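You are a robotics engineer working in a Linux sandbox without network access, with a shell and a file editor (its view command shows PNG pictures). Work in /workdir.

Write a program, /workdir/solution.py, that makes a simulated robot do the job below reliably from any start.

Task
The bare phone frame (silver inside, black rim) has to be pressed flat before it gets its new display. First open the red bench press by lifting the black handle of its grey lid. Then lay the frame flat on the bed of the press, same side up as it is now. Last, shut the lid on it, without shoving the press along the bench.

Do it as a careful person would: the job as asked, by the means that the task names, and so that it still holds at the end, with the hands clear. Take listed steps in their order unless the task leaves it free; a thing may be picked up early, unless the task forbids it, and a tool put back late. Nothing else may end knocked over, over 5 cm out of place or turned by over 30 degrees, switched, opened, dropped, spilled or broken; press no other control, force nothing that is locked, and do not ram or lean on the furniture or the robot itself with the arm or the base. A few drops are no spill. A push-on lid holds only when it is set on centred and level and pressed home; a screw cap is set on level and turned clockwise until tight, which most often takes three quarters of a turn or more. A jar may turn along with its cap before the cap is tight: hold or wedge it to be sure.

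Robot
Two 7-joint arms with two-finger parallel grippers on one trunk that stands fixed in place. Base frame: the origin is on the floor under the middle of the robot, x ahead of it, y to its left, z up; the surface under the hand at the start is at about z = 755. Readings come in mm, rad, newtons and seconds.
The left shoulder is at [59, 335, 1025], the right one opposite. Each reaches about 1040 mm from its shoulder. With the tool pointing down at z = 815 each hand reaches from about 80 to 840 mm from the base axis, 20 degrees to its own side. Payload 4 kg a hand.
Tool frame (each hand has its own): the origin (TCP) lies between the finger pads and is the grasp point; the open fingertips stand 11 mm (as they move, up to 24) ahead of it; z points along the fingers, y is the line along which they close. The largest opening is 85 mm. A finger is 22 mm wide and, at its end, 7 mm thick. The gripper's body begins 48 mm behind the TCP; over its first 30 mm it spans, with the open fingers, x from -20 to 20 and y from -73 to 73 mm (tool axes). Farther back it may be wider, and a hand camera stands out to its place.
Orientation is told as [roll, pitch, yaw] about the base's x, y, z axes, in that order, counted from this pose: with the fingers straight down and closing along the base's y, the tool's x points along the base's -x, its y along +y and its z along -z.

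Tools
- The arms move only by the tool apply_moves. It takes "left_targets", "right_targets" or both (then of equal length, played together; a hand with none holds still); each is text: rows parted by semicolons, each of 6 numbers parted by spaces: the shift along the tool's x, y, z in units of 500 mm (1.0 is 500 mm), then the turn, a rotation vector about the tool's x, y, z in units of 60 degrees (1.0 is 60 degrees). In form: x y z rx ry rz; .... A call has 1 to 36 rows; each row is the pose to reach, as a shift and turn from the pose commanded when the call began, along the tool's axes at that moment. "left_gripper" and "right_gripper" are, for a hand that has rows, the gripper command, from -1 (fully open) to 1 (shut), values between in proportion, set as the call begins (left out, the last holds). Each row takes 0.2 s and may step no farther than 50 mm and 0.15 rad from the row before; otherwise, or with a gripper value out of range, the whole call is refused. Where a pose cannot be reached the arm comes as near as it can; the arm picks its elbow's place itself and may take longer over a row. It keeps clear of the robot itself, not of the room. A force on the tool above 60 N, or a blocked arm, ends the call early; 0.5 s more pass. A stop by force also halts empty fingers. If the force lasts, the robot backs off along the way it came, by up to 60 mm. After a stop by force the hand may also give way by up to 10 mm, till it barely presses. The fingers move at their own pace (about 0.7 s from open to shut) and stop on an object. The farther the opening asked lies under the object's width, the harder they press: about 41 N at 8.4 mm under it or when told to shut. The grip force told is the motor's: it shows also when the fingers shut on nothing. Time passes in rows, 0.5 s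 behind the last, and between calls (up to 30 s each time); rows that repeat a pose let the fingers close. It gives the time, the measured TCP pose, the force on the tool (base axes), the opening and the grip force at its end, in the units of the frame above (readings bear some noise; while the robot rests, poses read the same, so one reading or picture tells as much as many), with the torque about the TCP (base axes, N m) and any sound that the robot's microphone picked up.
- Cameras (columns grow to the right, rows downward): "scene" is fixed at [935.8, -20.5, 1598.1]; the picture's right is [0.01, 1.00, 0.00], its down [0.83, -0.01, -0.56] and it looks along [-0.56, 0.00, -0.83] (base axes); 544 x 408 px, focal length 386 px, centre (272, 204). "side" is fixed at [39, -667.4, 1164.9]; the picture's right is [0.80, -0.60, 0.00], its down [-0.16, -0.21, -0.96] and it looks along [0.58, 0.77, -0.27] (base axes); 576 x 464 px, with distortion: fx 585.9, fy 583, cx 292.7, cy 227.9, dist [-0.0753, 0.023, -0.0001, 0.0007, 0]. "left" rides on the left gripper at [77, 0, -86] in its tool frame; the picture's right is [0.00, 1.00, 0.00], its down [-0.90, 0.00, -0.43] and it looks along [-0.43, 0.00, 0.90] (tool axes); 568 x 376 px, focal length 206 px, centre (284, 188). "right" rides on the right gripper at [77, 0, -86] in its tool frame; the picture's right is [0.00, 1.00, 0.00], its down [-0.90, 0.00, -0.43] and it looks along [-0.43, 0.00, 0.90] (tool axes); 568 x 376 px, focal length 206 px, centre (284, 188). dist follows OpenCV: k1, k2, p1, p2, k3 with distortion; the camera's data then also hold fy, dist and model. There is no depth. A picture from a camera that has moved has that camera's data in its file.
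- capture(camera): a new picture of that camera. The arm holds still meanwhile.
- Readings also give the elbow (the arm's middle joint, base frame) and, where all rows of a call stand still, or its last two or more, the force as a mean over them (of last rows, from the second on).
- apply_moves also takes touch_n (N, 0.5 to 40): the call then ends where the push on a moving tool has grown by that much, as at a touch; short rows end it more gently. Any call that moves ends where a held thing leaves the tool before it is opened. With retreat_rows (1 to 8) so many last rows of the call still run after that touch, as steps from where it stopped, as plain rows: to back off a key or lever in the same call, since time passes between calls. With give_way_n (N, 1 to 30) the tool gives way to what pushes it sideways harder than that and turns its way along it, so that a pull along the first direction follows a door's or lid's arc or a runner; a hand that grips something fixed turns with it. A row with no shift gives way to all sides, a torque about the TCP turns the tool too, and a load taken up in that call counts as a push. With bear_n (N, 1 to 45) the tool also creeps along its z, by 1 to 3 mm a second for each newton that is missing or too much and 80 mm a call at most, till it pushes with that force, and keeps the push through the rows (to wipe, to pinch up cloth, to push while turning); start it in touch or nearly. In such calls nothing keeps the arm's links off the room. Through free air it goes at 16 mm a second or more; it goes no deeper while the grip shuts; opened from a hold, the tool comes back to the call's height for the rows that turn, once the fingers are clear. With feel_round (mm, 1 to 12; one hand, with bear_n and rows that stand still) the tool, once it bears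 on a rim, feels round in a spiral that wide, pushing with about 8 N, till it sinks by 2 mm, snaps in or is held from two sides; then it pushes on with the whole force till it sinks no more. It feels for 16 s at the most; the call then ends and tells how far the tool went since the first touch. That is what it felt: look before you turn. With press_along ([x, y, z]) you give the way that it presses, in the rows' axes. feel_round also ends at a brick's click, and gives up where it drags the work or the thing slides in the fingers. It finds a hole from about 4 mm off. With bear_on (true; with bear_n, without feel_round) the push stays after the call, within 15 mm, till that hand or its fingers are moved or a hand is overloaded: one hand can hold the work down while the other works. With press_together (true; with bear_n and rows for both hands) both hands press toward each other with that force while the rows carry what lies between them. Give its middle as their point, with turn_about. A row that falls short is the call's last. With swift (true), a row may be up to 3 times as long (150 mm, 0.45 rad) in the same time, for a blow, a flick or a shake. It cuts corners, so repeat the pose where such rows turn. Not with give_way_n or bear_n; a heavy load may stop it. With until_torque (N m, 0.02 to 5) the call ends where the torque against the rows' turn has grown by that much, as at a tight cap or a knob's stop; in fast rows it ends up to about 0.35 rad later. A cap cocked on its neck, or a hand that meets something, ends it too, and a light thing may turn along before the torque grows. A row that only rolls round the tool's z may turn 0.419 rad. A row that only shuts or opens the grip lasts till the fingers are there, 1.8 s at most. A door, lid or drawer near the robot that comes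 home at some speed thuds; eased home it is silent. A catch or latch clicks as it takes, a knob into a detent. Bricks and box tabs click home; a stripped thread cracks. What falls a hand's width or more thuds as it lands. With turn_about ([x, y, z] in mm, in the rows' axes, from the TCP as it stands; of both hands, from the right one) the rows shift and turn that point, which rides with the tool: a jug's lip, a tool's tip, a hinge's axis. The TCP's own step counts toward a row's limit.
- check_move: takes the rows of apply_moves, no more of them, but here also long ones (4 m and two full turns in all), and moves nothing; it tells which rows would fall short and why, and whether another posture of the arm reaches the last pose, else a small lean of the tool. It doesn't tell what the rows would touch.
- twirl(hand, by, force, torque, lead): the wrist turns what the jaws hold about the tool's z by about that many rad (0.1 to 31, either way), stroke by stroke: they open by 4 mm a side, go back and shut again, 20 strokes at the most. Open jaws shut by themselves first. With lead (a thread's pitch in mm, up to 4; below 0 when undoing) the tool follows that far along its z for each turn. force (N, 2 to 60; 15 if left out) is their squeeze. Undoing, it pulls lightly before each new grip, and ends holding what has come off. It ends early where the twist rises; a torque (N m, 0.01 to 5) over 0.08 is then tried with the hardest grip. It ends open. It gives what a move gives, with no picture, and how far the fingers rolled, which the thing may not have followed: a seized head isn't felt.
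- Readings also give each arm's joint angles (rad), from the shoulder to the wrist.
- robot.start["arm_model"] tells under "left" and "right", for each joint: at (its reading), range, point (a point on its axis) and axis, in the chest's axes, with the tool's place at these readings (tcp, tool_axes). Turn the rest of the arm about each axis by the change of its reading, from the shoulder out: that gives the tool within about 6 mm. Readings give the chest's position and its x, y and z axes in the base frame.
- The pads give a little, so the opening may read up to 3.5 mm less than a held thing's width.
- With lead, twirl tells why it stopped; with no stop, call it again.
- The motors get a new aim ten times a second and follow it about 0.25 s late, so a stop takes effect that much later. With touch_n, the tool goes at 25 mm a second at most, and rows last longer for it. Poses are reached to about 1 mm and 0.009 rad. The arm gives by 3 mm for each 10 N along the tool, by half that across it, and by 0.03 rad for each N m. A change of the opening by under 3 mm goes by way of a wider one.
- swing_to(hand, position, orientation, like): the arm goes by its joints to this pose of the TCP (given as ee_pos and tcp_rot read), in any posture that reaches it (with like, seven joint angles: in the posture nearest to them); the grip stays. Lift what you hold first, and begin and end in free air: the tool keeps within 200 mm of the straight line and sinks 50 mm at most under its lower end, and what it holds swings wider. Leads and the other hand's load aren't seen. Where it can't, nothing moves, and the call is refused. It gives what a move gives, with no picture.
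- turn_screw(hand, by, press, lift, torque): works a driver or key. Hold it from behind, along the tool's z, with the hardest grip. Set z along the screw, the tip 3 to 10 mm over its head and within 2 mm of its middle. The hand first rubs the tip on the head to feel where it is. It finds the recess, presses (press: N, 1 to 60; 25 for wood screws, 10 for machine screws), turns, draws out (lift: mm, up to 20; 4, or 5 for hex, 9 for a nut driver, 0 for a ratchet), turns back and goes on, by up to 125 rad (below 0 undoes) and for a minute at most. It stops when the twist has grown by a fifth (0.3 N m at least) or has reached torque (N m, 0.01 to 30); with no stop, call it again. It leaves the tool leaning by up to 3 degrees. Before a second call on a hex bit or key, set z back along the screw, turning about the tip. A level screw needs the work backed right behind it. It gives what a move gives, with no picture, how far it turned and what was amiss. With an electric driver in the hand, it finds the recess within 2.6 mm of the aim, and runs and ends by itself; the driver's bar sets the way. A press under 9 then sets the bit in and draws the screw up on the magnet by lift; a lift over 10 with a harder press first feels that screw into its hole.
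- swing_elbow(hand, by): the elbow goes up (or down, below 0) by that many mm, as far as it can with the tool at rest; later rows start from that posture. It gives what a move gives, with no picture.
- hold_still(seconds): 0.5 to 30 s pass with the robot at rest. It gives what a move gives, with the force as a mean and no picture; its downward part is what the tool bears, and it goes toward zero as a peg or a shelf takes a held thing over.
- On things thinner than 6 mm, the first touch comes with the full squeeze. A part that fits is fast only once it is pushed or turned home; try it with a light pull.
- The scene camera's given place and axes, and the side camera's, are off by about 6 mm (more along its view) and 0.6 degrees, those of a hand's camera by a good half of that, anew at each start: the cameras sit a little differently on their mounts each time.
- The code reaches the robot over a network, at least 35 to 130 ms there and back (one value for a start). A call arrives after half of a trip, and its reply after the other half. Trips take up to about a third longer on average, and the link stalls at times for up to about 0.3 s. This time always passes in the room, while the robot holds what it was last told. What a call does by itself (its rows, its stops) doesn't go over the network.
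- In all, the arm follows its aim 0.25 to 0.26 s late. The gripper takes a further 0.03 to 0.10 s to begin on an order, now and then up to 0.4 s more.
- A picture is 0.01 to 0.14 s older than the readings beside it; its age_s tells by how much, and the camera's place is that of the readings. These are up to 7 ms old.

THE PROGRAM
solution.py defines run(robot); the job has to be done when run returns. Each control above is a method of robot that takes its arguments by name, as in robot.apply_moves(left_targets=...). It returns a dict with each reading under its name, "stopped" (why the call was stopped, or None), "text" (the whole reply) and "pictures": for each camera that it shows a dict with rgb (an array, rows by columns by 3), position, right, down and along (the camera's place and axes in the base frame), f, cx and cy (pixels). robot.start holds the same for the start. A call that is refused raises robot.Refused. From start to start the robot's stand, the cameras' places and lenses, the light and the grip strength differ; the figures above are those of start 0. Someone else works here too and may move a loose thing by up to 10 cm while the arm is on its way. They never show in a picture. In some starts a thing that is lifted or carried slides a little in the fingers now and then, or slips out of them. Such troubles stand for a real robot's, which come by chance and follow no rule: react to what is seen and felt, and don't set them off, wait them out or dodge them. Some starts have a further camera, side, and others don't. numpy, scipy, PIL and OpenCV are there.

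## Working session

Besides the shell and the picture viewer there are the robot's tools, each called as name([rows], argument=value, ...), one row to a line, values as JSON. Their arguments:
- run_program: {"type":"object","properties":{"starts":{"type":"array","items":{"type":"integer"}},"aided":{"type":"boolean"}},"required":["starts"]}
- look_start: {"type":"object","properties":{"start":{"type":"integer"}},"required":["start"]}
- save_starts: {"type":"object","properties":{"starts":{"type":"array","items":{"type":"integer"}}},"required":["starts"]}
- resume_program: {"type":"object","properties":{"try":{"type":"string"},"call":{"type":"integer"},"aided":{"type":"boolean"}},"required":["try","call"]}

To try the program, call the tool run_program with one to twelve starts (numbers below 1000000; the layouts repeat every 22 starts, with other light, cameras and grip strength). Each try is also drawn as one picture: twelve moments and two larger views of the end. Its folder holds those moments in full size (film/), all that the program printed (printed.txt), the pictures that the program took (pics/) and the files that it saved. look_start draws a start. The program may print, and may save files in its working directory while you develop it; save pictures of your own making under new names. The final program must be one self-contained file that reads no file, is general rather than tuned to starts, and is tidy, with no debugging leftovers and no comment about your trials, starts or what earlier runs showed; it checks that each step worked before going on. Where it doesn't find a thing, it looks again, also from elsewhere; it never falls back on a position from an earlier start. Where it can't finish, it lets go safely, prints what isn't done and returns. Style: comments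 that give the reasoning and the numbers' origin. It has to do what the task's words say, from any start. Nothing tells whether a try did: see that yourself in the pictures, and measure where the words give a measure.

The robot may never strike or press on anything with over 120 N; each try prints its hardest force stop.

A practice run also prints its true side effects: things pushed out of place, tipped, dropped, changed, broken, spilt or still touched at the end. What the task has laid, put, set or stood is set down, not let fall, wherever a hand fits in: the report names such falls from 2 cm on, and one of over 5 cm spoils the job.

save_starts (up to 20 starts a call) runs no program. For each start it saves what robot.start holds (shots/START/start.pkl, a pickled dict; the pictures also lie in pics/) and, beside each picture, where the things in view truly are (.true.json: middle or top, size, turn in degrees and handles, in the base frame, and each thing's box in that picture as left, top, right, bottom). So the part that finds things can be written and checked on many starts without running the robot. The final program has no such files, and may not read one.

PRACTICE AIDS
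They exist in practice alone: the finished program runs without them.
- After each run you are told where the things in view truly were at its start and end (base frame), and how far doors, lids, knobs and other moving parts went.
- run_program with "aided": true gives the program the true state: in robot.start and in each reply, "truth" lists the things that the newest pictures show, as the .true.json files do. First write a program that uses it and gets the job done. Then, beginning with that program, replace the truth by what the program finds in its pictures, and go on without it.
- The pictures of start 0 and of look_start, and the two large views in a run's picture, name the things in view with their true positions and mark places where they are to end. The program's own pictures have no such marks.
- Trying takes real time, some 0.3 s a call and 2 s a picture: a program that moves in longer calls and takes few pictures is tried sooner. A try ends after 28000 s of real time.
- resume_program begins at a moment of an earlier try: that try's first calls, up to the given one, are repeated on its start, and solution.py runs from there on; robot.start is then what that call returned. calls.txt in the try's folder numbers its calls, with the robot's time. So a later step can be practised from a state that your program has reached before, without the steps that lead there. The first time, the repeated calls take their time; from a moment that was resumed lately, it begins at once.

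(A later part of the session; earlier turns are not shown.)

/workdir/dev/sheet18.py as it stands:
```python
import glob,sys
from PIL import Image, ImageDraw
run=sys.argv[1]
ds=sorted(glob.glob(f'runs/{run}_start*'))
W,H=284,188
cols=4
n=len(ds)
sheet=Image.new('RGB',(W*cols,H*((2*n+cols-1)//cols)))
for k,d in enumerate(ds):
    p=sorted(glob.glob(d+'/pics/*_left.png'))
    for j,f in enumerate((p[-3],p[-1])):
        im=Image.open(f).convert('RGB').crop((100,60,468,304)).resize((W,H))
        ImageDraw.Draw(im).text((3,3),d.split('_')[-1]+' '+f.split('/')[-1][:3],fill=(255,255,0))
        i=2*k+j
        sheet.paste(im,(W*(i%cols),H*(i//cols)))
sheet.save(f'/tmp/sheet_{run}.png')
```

```bash
cd /workdir && sed -n 330,560p solution.py; cmp solution.py runs/029_start28/solution.py && echo same
```

```text
    values, each = np.zeros(free.sum()), np.eye(free.sum())
    for reach in np.repeat(reaches, 3):
        targets = [view.find(edges, *state(values)[:2], reach) for view in views]
        miss = misses(values, targets).ravel()
        slopes = np.array([(misses(values + 0.01 * row, targets).ravel() - miss) / 0.01
                           for row in each])
        step = 0 * values
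        for _ in range(5):
            # Far misses are mostly other edges, and count less. The whole slack costs as much
            # as one sample that is off by 0.3 pixels, which is their scatter.
            weighted = slopes / (1 + (4 * (miss + step @ slopes) / reach) ** 2)
            step = -np.linalg.solve(weighted @ slopes.T + 0.3 ** 2 * each,
                                    weighted @ miss + 0.3 ** 2 * values)
        values = values + step
        for view in views:
            view.mount = state(values)[2]
    seen = np.array([target[3] for target in targets])
    hit = np.array([target[2] for target in targets]) & (abs(misses(values, targets)) < 0.8)
    lengthwise = abs(edges[:, 3]) > 0.5
    # Less than 0.4 of the model in sight proves little.
    quality = min(hit[:, group].sum() / max(seen[:, group].sum(), 0.4 * group.sum())
                  for group in (lengthwise, ~lengthwise))
    return Fit(*state(values), quality)


def best_of(fits, enough=1.0):
    """The first fit that is good enough, or else the best one."""
    tried = []
    for result in fits:
        tried.append(result)
        if result.quality >= enough:
            break
    return max(tried, key=lambda result: result.quality)


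def fit_frame(view, guess):
    """Fit the plate, then the details. Only they tell which way round the frame is.

    A rough guess can lead the fit to a false slope, so it is also tried with its slope held.
    """
    plates = [fit([view], FRAME_PLATE, guess, slack, reaches=(8, 5, 3)).pose
              for slack in (SLOPE_HELD, ANY_WAY)]
    plates += [plate @ shift(2 * PLATE_MIDDLE, 0, 0) @ turn(Z, 180) for plate in plates]
    seen = best_of(fit([view], FRAME_DETAILS, plate, ANY_WAY, reaches=(3, 2, 1.5))
                   for plate in plates)
    # A rough surface has edges everywhere and fits any model, but they are faint: up to 0.2,
    # where silver against black gives about 0.9, whatever the colour of the light.
    contrast = view.contrast(FRAME_DETAILS, seen.pose)
    return seen._replace(quality=seen.quality * (np.sum(contrast > 0.3) > len(contrast) / 2))


def lid_angle(view, press):
    """The angle at which the handle's bar shows best as a dark stripe."""
    angles = np.arange(LID_EMPTY - 1, LID_OPEN + 3, 0.5)
    return angles[np.argmax([np.clip(view.contrast(PRESS_HANDLE, press, angle), -0.5, 0.5).sum()
                             for angle in angles])]


# ------------------------------------------------------------------------------ the hand

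DOWN = Pose(R=np.diag([-1.0, 1.0, -1.0]))    # the tool at roll, pitch and yaw 0
SHOULDER = np.array([59, 335, 1025])         # the left one, from the robot's description
WRIST = shift(0, 0, -310)                    # from the arm's model
ARM_REACH = 722         # shoulder to wrist; the arm's model gives 735 with a straight elbow
# Joint angles (rad) with the left elbow up and the arm untwisted, and where the arm's model
# then has the tool, pointing down.
EASY_POSTURE, EASY_PLACE = [0, 0.25, -0.5, 1.4, 0.12, 1.52, 2.65], [435, 182, 1109]


def aim(heading, lean=0):
    """Fingers down and closing across the heading; the hand leans along it, camera uppermost."""
    return turn(Z, heading) @ turn(Y, lean) @ DOWN


def fingertips(place, opening):
    """The tool pose that has the lower corners of its leaning fingertips at this pose."""
    return place @ shift(FINGER_WIDTH / 2, 0, -tips_ahead(opening))


def within_reach(pose):
    """The pose, drawn level towards the shoulder as far as the arm needs."""
    arm = (pose @ WRIST).p - SHOULDER
    allowed = np.sqrt(max(ARM_REACH ** 2 - arm[2] ** 2, 0))
    return pose.moved(arm * [1, 1, 0] * min(allowed / np.hypot(*arm[:2]) - 1, 0))


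def looking_at(place, orientation, away):
    """What lies on the tool's axis shows near the middle of the picture, clear of the fingers."""
    return within_reach(Pose(place, orientation.R) @ shift(0, 0, -away))


def hand_points():
    """Points all through the open hand: fingers, knuckles, body, wrist and camera.

    The sizes follow the robot's description, and its pictures where that gives none.
    """
    backs = (-12, 10, 45, 78, 90, 200)
    half_x, half_y = (11, 11, 15, 20, 42, 45), (47, 52, 71, 71, 45, 45)
    body = [(x * np.interp(back, backs, half_x), y * np.interp(back, backs, half_y), -back)
            for back in range(-12, 200, 8) for x in np.linspace(-1, 1, 7)
            for y in np.linspace(-1, 1, 13) if back < 90 or x * x + y * y < 1.2]
    camera = [(x, y, z) for x in (60, 80, 100) for y in range(-45, 46, 15) for z in (-75, -100)]
    return np.array(body + camera)


HAND_POINTS = hand_points()


class Hand:
    """One arm, moved by poses in the base frame."""

    def __init__(self, robot, side):
        self.robot, self.side, self.reply = robot, side, robot.start
        self.mount = Pose()     # how far the camera sits from where it is said to

    @property
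    def pose(self):
        turned = Rotation.from_euler("xyz", self.reply[self.side + "_tcp_rot"]).as_matrix()
        return Pose(self.reply[self.side + "_ee_pos"], turned) @ DOWN

    @property
    def opening(self):
        return self.reply[self.side + "_width"]

    def play(self, poses, opening=None, start=None, **options):
        """Go through the poses, one to a row; False if a stop or the arm's reach cut that short.

        Rows count from the measured pose, which takes out the arm's standing error. Under a
        load the arm gives way; then start tells the pose that it was last sent to. No load
        here makes it give by 12, so a larger miss means that it fell short.
        """
        start = start or self.pose
        if opening is not None:
            options[self.side + "_gripper"] = 1 - 2 * opening / FULL_OPENING
        for first in range(0, len(poses), 36):
            batch = poses[first:first + 36]
            steps = [start.inverse() @ pose for pose in batch]
            options[self.side + "_targets"] = "; ".join(
                " ".join(f"{value:.6f}" for value in (*step.p / 500, *step.rotvec / 60))
                for step in steps)
            self.reply = self.robot.apply_moves(**options)
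            start = batch[-1]
            if self.reply["stopped"] or distance(self.pose, start) > 12:
                return False
        return True

    def move(self, *targets, step=40, **options):
        """Straight lines through the targets, in rows of at most step mm and 7 degrees."""
        poses, last = [], self.pose
        for target in targets:
            turning = (last.inverse() @ target).rotvec
            count = int(max(distance(last, target) / step, np.linalg.norm(turning) / 7)) + 1
            poses += [last.moved((target.p - last.p) * part) @ turn(turning, part)
                      for part in np.arange(1, count + 1) / count]
            last = target
        return self.play(poses, **options)

    def approach(self, target, **options):
        """Move close to things: slowly, and stopping at 8 N, well above the force's noise."""
        if not self.move(target, step=10, touch_n=8, **options):
            raise Trouble("the hand met something in its way")

    def travel(self, target, level, opening):
        """Up to a level that clears what lies between, across, and down to the target."""
        up, over = (within_reach(pose.moved(max(level - pose.p[2], 0) * Z))
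                    for pose in (self.pose, target))
        risen = distance(self.pose, up) < 5 or self.move(up)
        if not (risen and self.move(over, opening=opening)):
            raise Trouble("the arm was stopped on its way")
        if distance(over, target) > 1:
            self.approach(target)

    def untwist(self):
        """Swing a twisted arm into its easy posture, from which it reaches the whole bench.

        The first, third and fifth joints end at 3.05 rad, and the work turns them by up to
        about 1.2. A swing may stray and sink, so it begins and ends high up.
        """
        if max(map(abs, self.reply[self.side + "_joint angles"][0:5:2])) > 1.8:
            self.move(within_reach(self.pose.moved((EASY_PLACE[2] - self.pose.p[2]) * Z)))
            with suppress(self.robot.Refused):      # nothing has moved, and it may do as it is
                self.reply = self.robot.swing_to(hand=self.side, position=EASY_PLACE,
                                                 orientation=[0, 0, 0], like=EASY_POSTURE)

    def grip(self, opening):
        # Four rows outlast the fingers' delay and travel.
        self.play([self.pose] * 4, opening)

    def look(self):
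        picture = self.robot.capture(camera=self.side)["pictures"][self.side]
        return View(picture, self.mount, self.pose, self.opening)


# ------------------------------------------------------------------------------- the job

WORK_AREA, WORK_SPAN = (580, 0), 400         # the stretch of bench that the arms can reach
LOOKOUTS = ((540, 120), (480, -100), (620, 20), (400, 200))      # spread over it
SEARCH_SPAN = 130       # a thing may have been moved by 100 since it was last seen
TRUSTED, CERTAIN = 0.5, 0.65                 # qualities of a fit; chance gives about 0.4

HANDLE_OPENING = 28     # 9 to spare on each side of the bar; a finger still fits under it
PINCH_OPENING = 80      # 5 to spare on each side of the frame
LEAST_ROOM = 4          # between hand and lid: the errors of the arm and of the fit together
STEEPEST_ROLL = 25      # beyond it the bench keeps the lower finger from the frame's side
SET_DOWN = BED.p[0] - 25                     # nearer the hinge, the knuckles would meet the lid

# Rounds of a step, and troubles in a row, before it is given up. The lid needs two rounds and
# the frame three; each slip, missed pinch or slide of the frame takes one more.
LID_TRIES, FRAME_TRIES = (6, 3), (40, 12)


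def has_moved(before, after):
    """Whether two sightings differ by more than the errors of a fit: 12 mm or 12 degrees."""
    return distance(before, after) > 12 or abs((before.inverse() @ after).yaw) > 12


class Job:
    def __init__(self, robot):
        self.robot, self.hand = robot, Hand(robot, "left")
        self.press, self.lid = None, LID_EMPTY      # as last seen
        self.frame = None                           # as last seen or let go
        self.holding = None                         # "lid" or "frame"
        self.in_hand = None                         # the held frame, in the tool's axes
        self.laid = False                           # whether the hand set it on the bed
        self.misses = 0                             # failed pinches of it where it now lies
        self.setbacks = 0                           # troubles since the work last got further

    @property
    def bench(self):
        return self.press.p[2] - HINGE_HEIGHT if self.press else BENCH_Z
same
```

View /tmp/s2.png

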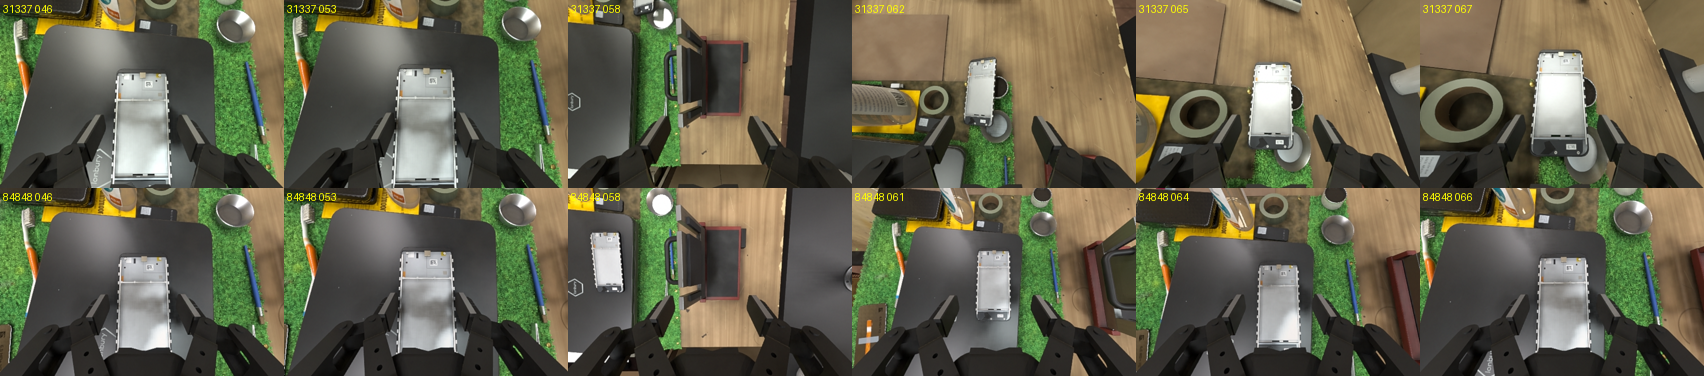

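run_program(starts=[439393,540404,651516,762627,873738,984849,13579,24680,35791,46802,57913,68024])

```text
start 439393: the program ran to its end; ended at 158 s after 82 calls; force stops 0; side effects: none; picture: runs/030_start439393/film.png
truly, at the start (base frame, mm): press lid middle [420.0, 10.0, 790.0], turned to -4.0 degrees (shut 0.0, open 110.0); phone frame middle [745.0, 20.0, 795.0], turned 90.0 degrees; press bed top [414.0, 10.0, 774.0], turned 90.0 degrees; steel screw dish middle [577.0, -150.0, 768.0], turned 90.0 degrees; steel tweezers middle [573.0, 110.0, 763.0], turned 86.0 degrees; glue tin middle [575.0, -235.0, 769.0], turned -90.0 degrees; tweezer arm middle [576.0, 99.0, 763.0], turned to -0.0 degrees (shut 0.0, open 4.0); bonding press middle [413.0, 10.0, 777.0], turned -90.0 degrees; blue glue brush middle [555.0, -19.0, 763.0], turned 92.0 degrees; spray head middle [801.0, -205.0, 884.0], turned 128.0 degrees; spray trigger middle [815.0, -222.0, 952.0], turned to -0.0 degrees (shut 0.0, open 22.0); tape roll middle [712.0, -205.0, 770.0], turned 90.0 degrees; small black battery middle [717.0, -150.0, 762.0], turned 82.0 degrees; glass cleaner bottle middle [790.0, -190.0, 856.0], turned 128.0 degrees; laptop lid middle [779.0, 67.0, 788.0], turned to -0.0 degrees (shut 0.0, open 130.0); plain paper sheet middle [808.0, 163.0, 761.0]
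truly, at the end (base frame, mm): press lid middle [419.0, 10.0, 793.0], turned to -0.3 degrees (shut 0.0, open 110.0); phone frame middle [415.0, 11.0, 778.0], turned 90.0 degrees; press bed top [414.0, 10.0, 774.0], turned 90.0 degrees; bonding press middle [413.0, 10.0, 777.0], turned -90.0 degrees; steel tweezers middle [573.0, 110.0, 763.0], turned 86.0 degrees; tweezer arm middle [576.0, 99.0, 763.0], turned to -0.0 degrees (shut 0.0, open 4.0); blue glue brush middle [555.0, -19.0, 763.0], turned 92.0 degrees; steel screw dish middle [577.0, -150.0, 768.0], turned 90.0 degrees; wireless charging pad middle [580.0, -550.0, 770.0], turned -90.0 degrees; laptop lid middle [779.0, 67.0, 788.0], turned to -0.0 degrees (shut 0.0, open 130.0); grey laptop middle [779.0, 67.0, 771.0], turned 85.0 degrees; glue tin middle [575.0, -235.0, 769.0], turned -90.0 degrees; small black battery middle [717.0, -150.0, 762.0], turned 82.0 degrees; test button middle [550.0, -660.0, 775.0], slid to -0.0 (shut 0.0, open 2.0); spray head middle [801.0, -205.0, 884.0], turned 128.0 degrees
truly, parts that move: press lid turns from 0 (shut) to 110 (open) degrees: -4 at the start, -4 to 110 on the way, -0.3 at the end; tweezer arm turns from 0 (shut) to 4 (open) degrees: -0 at the start, -0 to -0 on the way, -0 at the end; spray trigger turns from 0 (shut) to 22 (open) degrees: -0 at the start, -0 to -0 on the way, -0 at the end; laptop lid turns from 0 (shut) to 130 (open) degrees: -0 at the start, -0 to -0 on the way, -0 at the end; test button slides from 0 (shut) to 2 (open) mm: -0 at the start, -0 to -0 on the way, -0 at the end; new phone display flex cable turns from 0 (shut) to 170 (open) degrees: -0 at the start, -0 to -0 on the way, -0 at the end

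start 540404: the program ran to its end; ended at 157 s after 82 calls; force stops 0; side effects: none; picture: runs/030_start540404/film.png
truly, at the start (base frame, mm): press lid middle [370.0, 10.0, 790.0], turned to -4.0 degrees (shut 0.0, open 110.0); phone frame middle [695.0, 20.0, 795.0], turned 90.0 degrees; press bed top [364.0, 10.0, 774.0], turned 90.0 degrees; spray head middle [751.0, -205.0, 884.0], turned 128.0 degrees; spray trigger middle [765.0, -222.0, 952.0], turned to -0.0 degrees (shut 0.0, open 22.0); steel screw dish middle [527.0, -150.0, 768.0], turned 90.0 degrees; glue tin middle [525.0, -235.0, 769.0], turned -90.0 degrees; glass cleaner bottle middle [740.0, -190.0, 856.0], turned 128.0 degrees; tape roll middle [662.0, -205.0, 770.0], turned 90.0 degrees; blue glue brush middle [505.0, -19.0, 763.0], turned 92.0 degrees; small black battery middle [667.0, -150.0, 762.0], turned 82.0 degrees; bonding press middle [363.0, 10.0, 777.0], turned -90.0 degrees; steel tweezers middle [523.0, 110.0, 763.0], turned 86.0 degrees; tweezer arm middle [526.0, 99.0, 763.0], turned to -0.0 degrees (shut 0.0, open 4.0); white usb adapter middle [762.0, -240.0, 763.0], turned 90.0 degrees; yellow screen guard pack middle [797.0, -182.0, 761.0], turned 88.0 degrees
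truly, at the end (base frame, mm): press lid middle [369.0, 10.0, 793.0], turned to -0.3 degrees (shut 0.0, open 110.0); phone frame middle [364.0, 10.0, 778.0], turned 90.0 degrees; press bed top [364.0, 10.0, 774.0], turned 90.0 degrees; bonding press middle [363.0, 10.0, 777.0], turned -90.0 degrees; steel tweezers middle [523.0, 110.0, 763.0], turned 86.0 degrees; tweezer arm middle [526.0, 99.0, 763.0], turned to -0.0 degrees (shut 0.0, open 4.0); blue glue brush middle [505.0, -19.0, 763.0], turned 92.0 degrees; steel screw dish middle [527.0, -150.0, 768.0], turned 90.0 degrees; wireless charging pad middle [530.0, -550.0, 770.0], turned -90.0 degrees; glue tin middle [525.0, -235.0, 769.0], turned -90.0 degrees; laptop lid middle [729.0, 67.0, 788.0], turned to -0.0 degrees (shut 0.0, open 130.0); grey laptop middle [729.0, 67.0, 771.0], turned 85.0 degrees; test button middle [500.0, -660.0, 775.0], slid to -0.0 (shut 0.0, open 2.0); small black battery middle [667.0, -150.0, 762.0], turned 82.0 degrees; spray head middle [751.0, -205.0, 884.0], turned 128.0 degrees
truly, parts that move: press lid turns from 0 (shut) to 110 (open) degrees: -4 at the start, -4 to 110 on the way, -0.3 at the end; spray trigger turns from 0 (shut) to 22 (open) degrees: -0 at the start, -0 to -0 on the way, -0 at the end; tweezer arm turns from 0 (shut) to 4 (open) degrees: -0 at the start, -0 to -0 on the way, -0 at the end; laptop lid turns from 0 (shut) to 130 (open) degrees: -0 at the start, -0 to -0 on the way, -0 at the end; new phone display flex cable turns from 0 (shut) to 170 (open) degrees: -0 at the start, -0 to -0 on the way, -0 at the end; test button slides from 0 (shut) to 2 (open) mm: -0 at the start, -0 to -0 on the way, -0 at the end

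start 651516: the program ran to its end; ended at 155 s after 82 calls; force stops 0; side effects: none; picture: runs/030_start651516/film.png
truly, at the start (base frame, mm): press lid middle [370.0, 10.0, 790.0], turned to -4.0 degrees (shut 0.0, open 110.0); phone frame middle [695.0, 21.0, 795.0], turned 90.0 degrees; press bed top [364.0, 10.0, 774.0], turned 90.0 degrees; steel screw dish middle [527.0, -150.0, 768.0], turned 90.0 degrees; glue tin middle [525.0, -235.0, 769.0], turned -90.0 degrees; blue glue brush middle [505.0, -18.0, 763.0], turned 92.0 degrees; bonding press middle [363.0, 10.0, 777.0], turned -90.0 degrees; spray head middle [751.0, -204.0, 884.0], turned 128.0 degrees; steel tweezers middle [523.0, 110.0, 763.0], turned 86.0 degrees; tweezer arm middle [526.0, 99.0, 763.0], turned to -0.0 degrees (shut 0.0, open 4.0); spray trigger middle [765.0, -222.0, 952.0], turned to -0.0 degrees (shut 0.0, open 22.0); tape roll middle [662.0, -205.0, 770.0], turned 90.0 degrees; small black battery middle [667.0, -150.0, 762.0], turned 82.0 degrees; glass cleaner bottle middle [740.0, -190.0, 856.0], turned 128.0 degrees; laptop lid middle [729.0, 68.0, 788.0], turned to -0.0 degrees (shut 0.0, open 130.0); grey laptop middle [729.0, 68.0, 771.0], turned 85.0 degrees
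truly, at the end (base frame, mm): press lid middle [369.0, 10.0, 793.0], turned to -0.3 degrees (shut 0.0, open 110.0); phone frame middle [364.0, 11.0, 778.0], turned 90.0 degrees; press bed top [364.0, 10.0, 774.0], turned 90.0 degrees; bonding press middle [363.0, 10.0, 777.0], turned -90.0 degrees; steel tweezers middle [523.0, 110.0, 763.0], turned 86.0 degrees; tweezer arm middle [526.0, 99.0, 763.0], turned to -0.0 degrees (shut 0.0, open 4.0); blue glue brush middle [505.0, -18.0, 763.0], turned 92.0 degrees; steel screw dish middle [527.0, -150.0, 768.0], turned 90.0 degrees; wireless charging pad middle [530.0, -550.0, 770.0], turned -90.0 degrees; glue tin middle [525.0, -235.0, 769.0], turned -90.0 degrees; laptop lid middle [729.0, 68.0, 788.0], turned to -0.0 degrees (shut 0.0, open 130.0); grey laptop middle [729.0, 68.0, 771.0], turned 85.0 degrees; test button middle [500.0, -660.0, 775.0], slid to -0.0 (shut 0.0, open 2.0); small black battery middle [667.0, -150.0, 762.0], turned 82.0 degrees; spray head middle [751.0, -204.0, 884.0], turned 128.0 degrees
truly, parts that move: press lid turns from 0 (shut) to 110 (open) degrees: -4 at the start, -4 to 110 on the way, -0.3 at the end; tweezer arm turns from 0 (shut) to 4 (open) degrees: -0 at the start, -0 to -0 on the way, -0 at the end; spray trigger turns from 0 (shut) to 22 (open) degrees: -0 at the start, -0 to -0 on the way, -0 at the end; laptop lid turns from 0 (shut) to 130 (open) degrees: -0 at the start, -0 to -0 on the way, -0 at the end; test button slides from 0 (shut) to 2 (open) mm: -0 at the start, -0 to -0 on the way, -0 at the end

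start 762627: the program ran to its end; ended at 157 s after 82 calls; force stops 0; side effects: none; picture: runs/030_start762627/film.png
truly, at the start (base frame, mm): press lid middle [370.0, 10.0, 790.0], turned to -4.0 degrees (shut 0.0, open 110.0); phone frame middle [695.0, 21.0, 795.0], turned 90.0 degrees; press bed top [364.0, 10.0, 774.0], turned 90.0 degrees; spray head middle [751.0, -204.0, 884.0], turned 128.0 degrees; glue tin middle [525.0, -235.0, 769.0], turned -90.0 degrees; steel screw dish middle [527.0, -150.0, 768.0], turned 90.0 degrees; spray trigger middle [765.0, -222.0, 952.0], turned to -0.0 degrees (shut 0.0, open 22.0); steel tweezers middle [523.0, 110.0, 763.0], turned 86.0 degrees; tweezer arm middle [526.0, 99.0, 763.0], turned to -0.0 degrees (shut 0.0, open 4.0); tape roll middle [662.0, -205.0, 770.0], turned 90.0 degrees; glass cleaner bottle middle [740.0, -190.0, 856.0], turned 128.0 degrees; small black battery middle [667.0, -150.0, 762.0], turned 82.0 degrees; blue glue brush middle [505.0, -18.0, 763.0], turned 92.0 degrees; bonding press middle [363.0, 10.0, 777.0], turned -90.0 degrees; laptop lid middle [729.0, 68.0, 788.0], turned to -0.0 degrees (shut 0.0, open 130.0); plain paper sheet middle [758.0, 164.0, 761.0]
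truly, at the end (base frame, mm): press lid middle [369.0, 10.0, 793.0], turned to -0.3 degrees (shut 0.0, open 110.0); phone frame middle [365.0, 9.0, 778.0], turned 90.0 degrees; press bed top [364.0, 10.0, 774.0], turned 90.0 degrees; bonding press middle [363.0, 10.0, 777.0], turned -90.0 degrees; steel tweezers middle [523.0, 110.0, 763.0], turned 86.0 degrees; tweezer arm middle [526.0, 99.0, 763.0], turned to -0.0 degrees (shut 0.0, open 4.0); blue glue brush middle [505.0, -18.0, 763.0], turned 92.0 degrees; steel screw dish middle [527.0, -150.0, 768.0], turned 90.0 degrees; wireless charging pad middle [530.0, -550.0, 770.0], turned -90.0 degrees; glue tin middle [525.0, -235.0, 769.0], turned -90.0 degrees; laptop lid middle [729.0, 68.0, 788.0], turned to -0.0 degrees (shut 0.0, open 130.0); grey laptop middle [729.0, 68.0, 771.0], turned 85.0 degrees; test button middle [500.0, -660.0, 775.0], slid to -0.0 (shut 0.0, open 2.0); small black battery middle [667.0, -150.0, 762.0], turned 82.0 degrees; spray head middle [751.0, -204.0, 884.0], turned 128.0 degrees
truly, parts that move: press lid turns from 0 (shut) to 110 (open) degrees: -4 at the start, -4 to 110 on the way, -0.3 at the end; spray trigger turns from 0 (shut) to 22 (open) degrees: -0 at the start, -0 to -0 on the way, -0 at the end; tweezer arm turns from 0 (shut) to 4 (open) degrees: -0 at the start, -0 to -0 on the way, -0 at the end; laptop lid turns from 0 (shut) to 130 (open) degrees: -0 at the start, -0 to -0 on the way, -0 at the end; test button slides from 0 (shut) to 2 (open) mm: -0 at the start, -0 to -0 on the way, -0 at the end; new phone display flex cable turns from 0 (shut) to 170 (open) degrees: -0 at the start, -0 to -0 on the way, -0 at the end

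start 873738: the program ran to its end; ended at 151 s after 82 calls; force stops 0; side effects: none; picture: runs/030_start873738/film.png
truly, at the start (base frame, mm): press lid middle [370.0, 10.0, 790.0], turned to -4.0 degrees (shut 0.0, open 110.0); phone frame middle [695.0, 21.0, 795.0], turned 90.0 degrees; press bed top [364.0, 10.0, 774.0], turned 90.0 degrees; spray head middle [751.0, -204.0, 884.0], turned 128.0 degrees; glue tin middle [525.0, -235.0, 769.0], turned -90.0 degrees; steel screw dish middle [527.0, -150.0, 768.0], turned 90.0 degrees; spray trigger middle [765.0, -222.0, 952.0], turned to -0.0 degrees (shut 0.0, open 22.0); tape roll middle [662.0, -205.0, 770.0], turned 90.0 degrees; glass cleaner bottle middle [740.0, -190.0, 856.0], turned 128.0 degrees; small black battery middle [667.0, -150.0, 762.0], turned 82.0 degrees; blue glue brush middle [505.0, -18.0, 763.0], turned 92.0 degrees; bonding press middle [363.0, 10.0, 777.0], turned -90.0 degrees; white usb adapter middle [762.0, -240.0, 763.0], turned 90.0 degrees; steel tweezers middle [523.0, 110.0, 763.0], turned 86.0 degrees; tweezer arm middle [526.0, 99.0, 763.0], turned to -0.0 degrees (shut 0.0, open 4.0); yellow screen guard pack middle [797.0, -182.0, 761.0], turned 88.0 degrees
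truly, at the end (base frame, mm): press lid middle [369.0, 10.0, 793.0], turned to -0.3 degrees (shut 0.0, open 110.0); phone frame middle [366.0, 12.0, 778.0], turned 90.0 degrees; press bed top [364.0, 10.0, 774.0], turned 90.0 degrees; bonding press middle [363.0, 10.0, 777.0], turned -90.0 degrees; steel tweezers middle [523.0, 110.0, 763.0], turned 86.0 degrees; tweezer arm middle [526.0, 99.0, 763.0], turned to -0.0 degrees (shut 0.0, open 4.0); blue glue brush middle [505.0, -18.0, 763.0], turned 92.0 degrees; steel screw dish middle [527.0, -150.0, 768.0], turned 90.0 degrees; wireless charging pad middle [530.0, -550.0, 770.0], turned -90.0 degrees; glue tin middle [525.0, -235.0, 769.0], turned -90.0 degrees; laptop lid middle [729.0, 68.0, 788.0], turned to -0.0 degrees (shut 0.0, open 130.0); grey laptop middle [729.0, 68.0, 771.0], turned 85.0 degrees; test button middle [500.0, -660.0, 775.0], slid to -0.0 (shut 0.0, open 2.0); small black battery middle [667.0, -150.0, 762.0], turned 82.0 degrees; spray head middle [751.0, -204.0, 884.0], turned 128.0 degrees
truly, parts that move: press lid turns from 0 (shut) to 110 (open) degrees: -4 at the start, -4 to 110 on the way, -0.3 at the end; spray trigger turns from 0 (shut) to 22 (open) degrees: -0 at the start, -0 to -0 on the way, -0 at the end; tweezer arm turns from 0 (shut) to 4 (open) degrees: -0 at the start, -0 to -0 on the way, -0 at the end; test button slides from 0 (shut) to 2 (open) mm: -0 at the start, -0 to -0 on the way, -0 at the end; laptop lid turns from 0 (shut) to 130 (open) degrees: -0 at the start, -0 to -0 on the way, -0 at the end; new phone display flex cable turns from 0 (shut) to 170 (open) degrees: -0 at the start, -0 to -0 on the way, -0 at the end

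start 984849: the program ran to its end; ended at 155 s after 82 calls; force stops 0; side effects: none; picture: runs/030_start984849/film.png
truly, at the start (base frame, mm): press lid middle [370.0, 10.0, 790.0], turned to -4.0 degrees (shut 0.0, open 110.0); phone frame middle [695.0, 21.0, 795.0], turned 90.0 degrees; press bed top [364.0, 10.0, 774.0], turned 90.0 degrees; steel screw dish middle [527.0, -150.0, 768.0], turned 90.0 degrees; glue tin middle [525.0, -235.0, 769.0], turned -90.0 degrees; spray head middle [751.0, -204.0, 884.0], turned 128.0 degrees; steel tweezers middle [523.0, 110.0, 763.0], turned 86.0 degrees; tweezer arm middle [526.0, 99.0, 763.0], turned to -0.0 degrees (shut 0.0, open 4.0); blue glue brush middle [505.0, -18.0, 763.0], turned 92.0 degrees; bonding press middle [363.0, 10.0, 777.0], turned -90.0 degrees; spray trigger middle [765.0, -222.0, 952.0], turned to -0.0 degrees (shut 0.0, open 22.0); tape roll middle [662.0, -205.0, 770.0], turned 90.0 degrees; small black battery middle [667.0, -150.0, 762.0], turned 82.0 degrees; glass cleaner bottle middle [740.0, -190.0, 856.0], turned 128.0 degrees
truly, at the end (base frame, mm): press lid middle [369.0, 10.0, 793.0], turned to -0.3 degrees (shut 0.0, open 110.0); phone frame middle [364.0, 11.0, 778.0], turned 90.0 degrees; press bed top [364.0, 10.0, 774.0], turned 90.0 degrees; bonding press middle [363.0, 10.0, 777.0], turned -90.0 degrees; steel tweezers middle [523.0, 110.0, 763.0], turned 86.0 degrees; tweezer arm middle [526.0, 99.0, 763.0], turned to -0.0 degrees (shut 0.0, open 4.0); blue glue brush middle [505.0, -18.0, 763.0], turned 92.0 degrees; steel screw dish middle [527.0, -150.0, 768.0], turned 90.0 degrees; wireless charging pad middle [530.0, -550.0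, 770.0], turned -90.0 degrees; glue tin middle [525.0, -235.0, 769.0], turned -90.0 degrees; laptop lid middle [729.0, 68.0, 788.0], turned to -0.0 degrees (shut 0.0, open 130.0); test button middle [500.0, -660.0, 775.0], slid to -0.0 (shut 0.0, open 2.0); grey laptop middle [729.0, 68.0, 771.0], turned 85.0 degrees; small black battery middle [667.0, -150.0, 762.0], turned 82.0 degrees; spray head middle [751.0, -204.0, 884.0], turned 128.0 degrees
truly, parts that move: press lid turns from 0 (shut) to 110 (open) degrees: -4 at the start, -4 to 110 on the way, -0.3 at the end; tweezer arm turns from 0 (shut) to 4 (open) degrees: -0 at the start, -0 to -0 on the way, -0 at the end; spray trigger turns from 0 (shut) to 22 (open) degrees: -0 at the start, -0 to -0 on the way, -0 at the end; test button slides from 0 (shut) to 2 (open) mm: -0 at the start, -0 to -0 on the way, -0 at the end; laptop lid turns from 0 (shut) to 130 (open) degrees: -0 at the start, -0 to -0 on the way, -0 at the end; new phone display flex cable turns from 0 (shut) to 170 (open) degrees: -0 at the start, -0 to -0 on the way, -0 at the end

start 13579: the program ran to its end; ended at 153 s after 82 calls; force stops 0; side effects: none; picture: runs/030_start13579/film.png
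truly, at the start (base frame, mm): press lid middle [370.0, 10.0, 790.0], turned to -4.0 degrees (shut 0.0, open 110.0); phone frame middle [695.0, 20.0, 795.0], turned 90.0 degrees; press bed top [364.0, 10.0, 774.0], turned 90.0 degrees; steel screw dish middle [527.0, -150.0, 768.0], turned 90.0 degrees; blue glue brush middle [505.0, -19.0, 763.0], turned 92.0 degrees; glue tin middle [525.0, -235.0, 769.0], turned -90.0 degrees; bonding press middle [363.0, 10.0, 777.0], turned -90.0 degrees; spray head middle [751.0, -205.0, 884.0], turned 128.0 degrees; steel tweezers middle [523.0, 110.0, 763.0], turned 86.0 degrees; tweezer arm middle [526.0, 99.0, 763.0], turned to -0.0 degrees (shut 0.0, open 4.0); spray trigger middle [765.0, -222.0, 952.0], turned to -0.0 degrees (shut 0.0, open 22.0); tape roll middle [662.0, -205.0, 770.0], turned 90.0 degrees; small black battery middle [667.0, -150.0, 762.0], turned 82.0 degrees; glass cleaner bottle middle [740.0, -190.0, 856.0], turned 128.0 degrees; laptop lid middle [729.0, 67.0, 788.0], turned to -0.0 degrees (shut 0.0, open 130.0); grey laptop middle [729.0, 67.0, 771.0], turned 85.0 degrees
truly, at the end (base frame, mm): press lid middle [369.0, 10.0, 793.0], turned to -0.3 degrees (shut 0.0, open 110.0); phone frame middle [366.0, 11.0, 778.0], turned 90.0 degrees; press bed top [364.0, 10.0, 774.0], turned 90.0 degrees; bonding press middle [363.0, 10.0, 777.0], turned -90.0 degrees; steel tweezers middle [523.0, 110.0, 763.0], turned 86.0 degrees; tweezer arm middle [526.0, 99.0, 763.0], turned to -0.0 degrees (shut 0.0, open 4.0); blue glue brush middle [505.0, -19.0, 763.0], turned 92.0 degrees; steel screw dish middle [527.0, -150.0, 768.0], turned 90.0 degrees; wireless charging pad middle [530.0, -550.0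, 770.0], turned -90.0 degrees; glue tin middle [525.0, -235.0, 769.0], turned -90.0 degrees; laptop lid middle [729.0, 67.0, 788.0], turned to -0.0 degrees (shut 0.0, open 130.0); test button middle [500.0, -660.0, 775.0], slid to -0.0 (shut 0.0, open 2.0); grey laptop middle [729.0, 67.0, 771.0], turned 85.0 degrees; small black battery middle [667.0, -150.0, 762.0], turned 82.0 degrees; spray head middle [751.0, -205.0, 884.0], turned 128.0 degrees
truly, parts that move: press lid turns from 0 (shut) to 110 (open) degrees: -4 at the start, -4 to 110 on the way, -0.3 at the end; tweezer arm turns from 0 (shut) to 4 (open) degrees: -0 at the start, -0 to -0 on the way, -0 at the end; spray trigger turns from 0 (shut) to 22 (open) degrees: -0 at the start, -0 to -0 on the way, -0 at the end; laptop lid turns from 0 (shut) to 130 (open) degrees: -0 at the start, -0 to -0 on the way, -0 at the end; test button slides from 0 (shut) to 2 (open) mm: -0 at the start, -0 to -0 on the way, -0 at the end; new phone display flex cable turns from 0 (shut) to 170 (open) degrees: -0 at the start, -0 to -0 on the way, -0 at the end

start 24680: the program ran to its end; ended at 205 s after 118 calls; force stops 0; side effects: none; picture: runs/030_start24680/film.png
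truly, at the start (base frame, mm): press lid middle [370.0, 10.0, 790.0], turned to -4.0 degrees (shut 0.0, open 110.0); phone frame middle [695.0, 20.0, 795.0], turned 90.0 degrees; press bed top [364.0, 10.0, 774.0], turned 90.0 degrees; spray head middle [751.0, -205.0, 884.0], turned 128.0 degrees; spray trigger middle [765.0, -222.0, 952.0], turned to -0.0 degrees (shut 0.0, open 22.0); glue tin middle [525.0, -235.0, 769.0], turned -90.0 degrees; steel screw dish middle [527.0, -150.0, 768.0], turned 90.0 degrees; tape roll middle [662.0, -205.0, 770.0], turned 90.0 degrees; glass cleaner bottle middle [740.0, -190.0, 856.0], turned 128.0 degrees; small black battery middle [667.0, -150.0, 762.0], turned 82.0 degrees; blue glue brush middle [505.0, -19.0, 763.0], turned 92.0 degrees; steel tweezers middle [523.0, 110.0, 763.0], turned 86.0 degrees; tweezer arm middle [526.0, 99.0, 763.0], turned to -0.0 degrees (shut 0.0, open 4.0); bonding press middle [363.0, 10.0, 777.0], turned -90.0 degrees; white usb adapter middle [762.0, -240.0, 763.0], turned 90.0 degrees; yellow screen guard pack middle [797.0, -182.0, 761.0], turned 88.0 degrees
truly, at the end (base frame, mm): press lid middle [369.0, 10.0, 793.0], turned to -0.3 degrees (shut 0.0, open 110.0); phone frame middle [366.0, 11.0, 778.0], turned 90.0 degrees; press bed top [364.0, 10.0, 774.0], turned 90.0 degrees; bonding press middle [363.0, 10.0, 777.0], turned -90.0 degrees; steel tweezers middle [523.0, 110.0, 763.0], turned 86.0 degrees; tweezer arm middle [526.0, 99.0, 763.0], turned to -0.0 degrees (shut 0.0, open 4.0); blue glue brush middle [505.0, -19.0, 763.0], turned 92.0 degrees; steel screw dish middle [527.0, -150.0, 768.0], turned 90.0 degrees; wireless charging pad middle [530.0, -550.0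, 770.0], turned -90.0 degrees; glue tin middle [525.0, -235.0, 769.0], turned -90.0 degrees; laptop lid middle [729.0, 67.0, 788.0], turned to -0.0 degrees (shut 0.0, open 130.0); grey laptop middle [729.0, 67.0, 771.0], turned 85.0 degrees; test button middle [500.0, -660.0, 775.0], slid to -0.0 (shut 0.0, open 2.0); small black battery middle [667.0, -150.0, 762.0], turned 82.0 degrees; spray head middle [751.0, -205.0, 884.0], turned 128.0 degrees
truly, parts that move: press lid turns from 0 (shut) to 110 (open) degrees: -4 at the start, -4 to 110 on the way, -0.3 at the end; spray trigger turns from 0 (shut) to 22 (open) degrees: -0 at the start, -0 to -0 on the way, -0 at the end; tweezer arm turns from 0 (shut) to 4 (open) degrees: -0 at the start, -0 to -0 on the way, -0 at the end; laptop lid turns from 0 (shut) to 130 (open) degrees: -0 at the start, -0 to -0 on the way, -0 at the end; test button slides from 0 (shut) to 2 (open) mm: -0 at the start, -0 to -0 on the way, -0 at the end

start 35791: the program ran to its end; ended at 157 s after 82 calls; force stops 0; side effects: none; picture: runs/030_start35791/film.png
truly, at the start (base frame, mm): press lid middle [370.0, 10.0, 790.0], turned to -4.0 degrees (shut 0.0, open 110.0); phone frame middle [695.0, 21.0, 795.0], turned 90.0 degrees; press bed top [364.0, 10.0, 774.0], turned 90.0 degrees; spray head middle [751.0, -204.0, 884.0], turned 128.0 degrees; glue tin middle [525.0, -235.0, 769.0], turned -90.0 degrees; spray trigger middle [765.0, -222.0, 952.0], turned to -0.0 degrees (shut 0.0, open 22.0); steel screw dish middle [527.0, -150.0, 768.0], turned 90.0 degrees; steel tweezers middle [523.0, 110.0, 763.0], turned 86.0 degrees; tweezer arm middle [526.0, 99.0, 763.0], turned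 to -0.0 degrees (shut 0.0, open 4.0); tape roll middle [662.0, -205.0, 770.0], turned 90.0 degrees; glass cleaner bottle middle [740.0, -190.0, 856.0], turned 128.0 degrees; small black battery middle [667.0, -150.0, 762.0], turned 82.0 degrees; blue glue brush middle [505.0, -18.0, 763.0], turned 92.0 degrees; bonding press middle [363.0, 10.0, 777.0], turned -90.0 degrees; laptop lid middle [729.0, 68.0, 788.0], turned to -0.0 degrees (shut 0.0, open 130.0); white usb adapter middle [762.0, -240.0, 763.0], turned 90.0 degrees
truly, at the end (base frame, mm): press lid middle [369.0, 10.0, 793.0], turned to -0.3 degrees (shut 0.0, open 110.0); phone frame middle [366.0, 11.0, 778.0], turned 90.0 degrees; press bed top [364.0, 10.0, 774.0], turned 90.0 degrees; bonding press middle [363.0, 10.0, 777.0], turned -90.0 degrees; steel tweezers middle [523.0, 110.0, 763.0], turned 86.0 degrees; tweezer arm middle [526.0, 99.0, 763.0], turned to -0.0 degrees (shut 0.0, open 4.0); blue glue brush middle [505.0, -18.0, 763.0], turned 92.0 degrees; steel screw dish middle [527.0, -150.0, 768.0], turned 90.0 degrees; wireless charging pad middle [530.0, -550.0, 770.0], turned -90.0 degrees; glue tin middle [525.0, -235.0, 769.0], turned -90.0 degrees; laptop lid middle [729.0, 68.0, 788.0], turned to -0.0 degrees (shut 0.0, open 130.0); test button middle [500.0, -660.0, 775.0], slid to -0.0 (shut 0.0, open 2.0); grey laptop middle [729.0, 68.0, 771.0], turned 85.0 degrees; small black battery middle [667.0, -150.0, 762.0], turned 82.0 degrees; spray head middle [751.0, -204.0, 884.0], turned 128.0 degrees
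truly, parts that move: press lid turns from 0 (shut) to 110 (open) degrees: -4 at the start, -4 to 110 on the way, -0.3 at the end; spray trigger turns from 0 (shut) to 22 (open) degrees: -0 at the start, -0 to -0 on the way, -0 at the end; tweezer arm turns from 0 (shut) to 4 (open) degrees: -0 at the start, -0 to -0 on the way, -0 at the end; laptop lid turns from 0 (shut) to 130 (open) degrees: -0 at the start, -0 to -0 on the way, -0 at the end; test button slides from 0 (shut) to 2 (open) mm: -0 at the start, -0 to -0 on the way, -0 at the end; new phone display flex cable turns from 0 (shut) to 170 (open) degrees: -0 at the start, -0 to -0 on the way, -0 at the end

start 46802: the program ran to its end; ended at 151 s after 82 calls; force stops 0; side effects: none; picture: runs/030_start46802/film.png
truly, at the start (base frame, mm): press lid middle [370.0, 10.0, 790.0], turned to -4.0 degrees (shut 0.0, open 110.0); phone frame middle [695.0, 21.0, 795.0], turned 90.0 degrees; press bed top [364.0, 10.0, 774.0], turned 90.0 degrees; spray head middle [751.0, -204.0, 884.0], turned 128.0 degrees; spray trigger middle [765.0, -222.0, 952.0], turned to -0.0 degrees (shut 0.0, open 22.0); glue tin middle [525.0, -235.0, 769.0], turned -90.0 degrees; steel screw dish middle [527.0, -150.0, 768.0], turned 90.0 degrees; tape roll middle [662.0, -205.0, 770.0], turned 90.0 degrees; glass cleaner bottle middle [740.0, -190.0, 856.0], turned 128.0 degrees; small black battery middle [667.0, -150.0, 762.0], turned 82.0 degrees; steel tweezers middle [523.0, 110.0, 763.0], turned 86.0 degrees; tweezer arm middle [526.0, 99.0, 763.0], turned to -0.0 degrees (shut 0.0, open 4.0); blue glue brush middle [505.0, -18.0, 763.0], turned 92.0 degrees; bonding press middle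 [363.0, 10.0, 777.0], turned -90.0 degrees; white usb adapter middle [762.0, -240.0, 763.0], turned 90.0 degrees; yellow screen guard pack middle [797.0, -182.0, 761.0], turned 88.0 degrees
truly, at the end (base frame, mm): press lid middle [369.0, 10.0, 793.0], turned to -0.3 degrees (shut 0.0, open 110.0); phone frame middle [366.0, 10.0, 778.0], turned 90.0 degrees; press bed top [364.0, 10.0, 774.0], turned 90.0 degrees; bonding press middle [363.0, 10.0, 777.0], turned -90.0 degrees; steel tweezers middle [523.0, 110.0, 763.0], turned 86.0 degrees; tweezer arm middle [526.0, 99.0, 763.0], turned to -0.0 degrees (shut 0.0, open 4.0); blue glue brush middle [505.0, -18.0, 763.0], turned 92.0 degrees; steel screw dish middle [527.0, -150.0, 768.0], turned 90.0 degrees; wireless charging pad middle [530.0, -550.0, 770.0], turned -90.0 degrees; glue tin middle [525.0, -235.0, 769.0], turned -90.0 degrees; laptop lid middle [729.0, 68.0, 788.0], turned to -0.0 degrees (shut 0.0, open 130.0); grey laptop middle [729.0, 68.0, 771.0], turned 85.0 degrees; test button middle [500.0, -660.0, 775.0], slid to -0.0 (shut 0.0, open 2.0); small black battery middle [667.0, -150.0, 762.0], turned 82.0 degrees; spray head middle [751.0, -204.0, 884.0], turned 128.0 degrees
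truly, parts that move: press lid turns from 0 (shut) to 110 (open) degrees: -4 at the start, -4 to 110 on the way, -0.3 at the end; spray trigger turns from 0 (shut) to 22 (open) degrees: -0 at the start, -0 to -0 on the way, -0 at the end; tweezer arm turns from 0 (shut) to 4 (open) degrees: -0 at the start, -0 to -0 on the way, -0 at the end; test button slides from 0 (shut) to 2 (open) mm: -0 at the start, -0 to -0 on the way, -0 at the end; laptop lid turns from 0 (shut) to 130 (open) degrees: -0 at the start, -0 to -0 on the way, -0 at the end; new phone display flex cable turns from 0 (shut) to 170 (open) degrees: -0 at the start, -0 to -0 on the way, -0 at the end

start 57913: the program ran to its end; ended at 152 s after 82 calls; force stops 0; side effects: none; picture: runs/030_start57913/film.png
truly, at the start (base frame, mm): press lid middle [420.0, 10.0, 790.0], turned to -4.0 degrees (shut 0.0, open 110.0); phone frame middle [745.0, 21.0, 795.0], turned 90.0 degrees; press bed top [414.0, 10.0, 774.0], turned 90.0 degrees; steel screw dish middle [577.0, -150.0, 768.0], turned 90.0 degrees; glue tin middle [575.0, -235.0, 769.0], turned -90.0 degrees; spray head middle [801.0, -204.0, 884.0], turned 128.0 degrees; blue glue brush middle [555.0, -18.0, 763.0], turned 92.0 degrees; spray trigger middle [815.0, -222.0, 952.0], turned to -0.0 degrees (shut 0.0, open 22.0); tape roll middle [712.0, -205.0, 770.0], turned 90.0 degrees; bonding press middle [413.0, 10.0, 777.0], turned -90.0 degrees; small black battery middle [717.0, -150.0, 762.0], turned 82.0 degrees; glass cleaner bottle middle [790.0, -190.0, 856.0], turned 128.0 degrees; steel tweezers middle [573.0, 110.0, 763.0], turned 86.0 degrees; tweezer arm middle [576.0, 99.0, 763.0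], turned to -0.0 degrees (shut 0.0, open 4.0); white usb adapter middle [812.0, -240.0, 763.0], turned 90.0 degrees; yellow screen guard pack middle [847.0, -182.0, 761.0], turned 88.0 degrees
truly, at the end (base frame, mm): press lid middle [419.0, 10.0, 793.0], turned to -0.3 degrees (shut 0.0, open 110.0); phone frame middle [415.0, 11.0, 778.0], turned 91.0 degrees; press bed top [414.0, 10.0, 774.0], turned 90.0 degrees; bonding press middle [413.0, 10.0, 777.0], turned -90.0 degrees; steel tweezers middle [573.0, 110.0, 763.0], turned 86.0 degrees; tweezer arm middle [576.0, 99.0, 763.0], turned to -0.0 degrees (shut 0.0, open 4.0); blue glue brush middle [555.0, -18.0, 763.0], turned 92.0 degrees; steel screw dish middle [577.0, -150.0, 768.0], turned 90.0 degrees; wireless charging pad middle [580.0, -550.0, 770.0], turned -90.0 degrees; laptop lid middle [779.0, 68.0, 788.0], turned to -0.0 degrees (shut 0.0, open 130.0); grey laptop middle [779.0, 68.0, 771.0], turned 85.0 degrees; glue tin middle [575.0, -235.0, 769.0], turned -90.0 degrees; test button middle [550.0, -660.0, 775.0], slid to -0.0 (shut 0.0, open 2.0); small black battery middle [717.0, -150.0, 762.0], turned 82.0 degrees; spray head middle [801.0, -204.0, 884.0], turned 128.0 degrees
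truly, parts that move: press lid turns from 0 (shut) to 110 (open) degrees: -4 at the start, -4 to 110 on the way, -0.3 at the end; spray trigger turns from 0 (shut) to 22 (open) degrees: -0 at the start, -0 to -0 on the way, -0 at the end; tweezer arm turns from 0 (shut) to 4 (open) degrees: -0 at the start, -0 to -0 on the way, -0 at the end; test button slides from 0 (shut) to 2 (open) mm: -0 at the start, -0 to -0 on the way, -0 at the end; laptop lid turns from 0 (shut) to 130 (open) degrees: -0 at the start, -0 to -0 on the way, -0 at the end; new phone display flex cable turns from 0 (shut) to 170 (open) degrees: -0 at the start, -0 to -0 on the way, -0 at the end

start 68024: the program ran to its end; ended at 159 s after 82 calls; force stops 0; side effects: none; picture: runs/030_start68024/film.png
truly, at the start (base frame, mm): press lid middle [420.0, 10.0, 790.0], turned to -4.0 degrees (shut 0.0, open 110.0); phone frame middle [745.0, 20.0, 795.0], turned 90.0 degrees; press bed top [414.0, 10.0, 774.0], turned 90.0 degrees; steel screw dish middle [577.0, -150.0, 768.0], turned 90.0 degrees; glue tin middle [575.0, -235.0, 769.0], turned -90.0 degrees; bonding press middle [413.0, 10.0, 777.0], turned -90.0 degrees; spray head middle [801.0, -205.0, 884.0], turned 128.0 degrees; blue glue brush middle [555.0, -19.0, 763.0], turned 92.0 degrees; steel tweezers middle [573.0, 110.0, 763.0], turned 86.0 degrees; tweezer arm middle [576.0, 99.0, 763.0], turned to -0.0 degrees (shut 0.0, open 4.0); spray trigger middle [815.0, -222.0, 952.0], turned to -0.0 degrees (shut 0.0, open 22.0); tape roll middle [712.0, -205.0, 770.0], turned 90.0 degrees
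truly, at the end (base frame, mm): press lid middle [419.0, 10.0, 793.0], turned to -0.3 degrees (shut 0.0, open 110.0); phone frame middle [415.0, 10.0, 778.0], turned 90.0 degrees; press bed top [414.0, 10.0, 774.0], turned 90.0 degrees; bonding press middle [413.0, 10.0, 777.0], turned -90.0 degrees; steel tweezers middle [573.0, 110.0, 763.0], turned 86.0 degrees; tweezer arm middle [576.0, 99.0, 763.0], turned to -0.0 degrees (shut 0.0, open 4.0); blue glue brush middle [555.0, -19.0, 763.0], turned 92.0 degrees; steel screw dish middle [577.0, -150.0, 768.0], turned 90.0 degrees; wireless charging pad middle [580.0, -550.0, 770.0], turned -90.0 degrees; laptop lid middle [779.0, 67.0, 788.0], turned to -0.0 degrees (shut 0.0, open 130.0); grey laptop middle [779.0, 67.0, 771.0], turned 85.0 degrees; glue tin middle [575.0, -235.0, 769.0], turned -90.0 degrees; small black battery middle [717.0, -150.0, 762.0], turned 82.0 degrees; test button middle [550.0, -660.0, 775.0], slid to -0.0 (shut 0.0, open 2.0); spray head middle [801.0, -205.0, 884.0], turned 128.0 degrees
truly, parts that move: press lid turns from 0 (shut) to 110 (open) degrees: -4 at the start, -4 to 110 on the way, -0.3 at the end; tweezer arm turns from 0 (shut) to 4 (open) degrees: -0 at the start, -0 to -0 on the way, -0 at the end; spray trigger turns from 0 (shut) to 22 (open) degrees: -0 at the start, -0 to -0 on the way, -0 at the end; test button slides from 0 (shut) to 2 (open) mm: -0 at the start, -0 to -0 on the way, -0 at the end; laptop lid turns from 0 (shut) to 130 (open) degrees: -0 at the start, -0 to -0 on the way, -0 at the end; new phone display flex cable turns from 0 (shut) to 170 (open) degrees: -0 at the start, -0 to -0 on the way, -0 at the end
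```

```bash
cd /workdir && python3 dev/sheet18.py 030; cat runs/030_*/printed.txt | wc -c; awk '{printf "%s", ($4=="capture"?"C":"m")}' runs/030_start24680/calls.txt; echo; python3 - <<'E'
from PIL import Image, ImageDraw
import glob,os
fs=sorted(glob.glob('runs/030_start24680/pics/*_left.png'))
fs=[f for f in fs if 45<=int(os.path.basename(f)[:3])][:18]
W,H=284,188
S=Image.new('RGB',(W*6,H*3))
for i,f in enumerate(fs):
    im=Image.open(f).convert('RGB').resize((W,H))
    ImageDraw.Draw(im).text((3,3),os.path.basename(f)[:3],fill=(255,255,0))
    S.paste(im,((i%6)*W,(i//6)*H))
S.save('/tmp/s246.png')
E
cmp solution.py runs/030_start24680/solution.py && echo same
```

```text
0
mmCmCmCmmCmmCmmmmmmmmmmmCmCmCmmCmCmCmmmmmCmmmCmmCmCmCmmmmmCmCmmmCmmCmCmCmmmmmCmCmCmmmmmCmmCmmmmmmmCmmCmmCmmmmmmmmmmmCm
same
```

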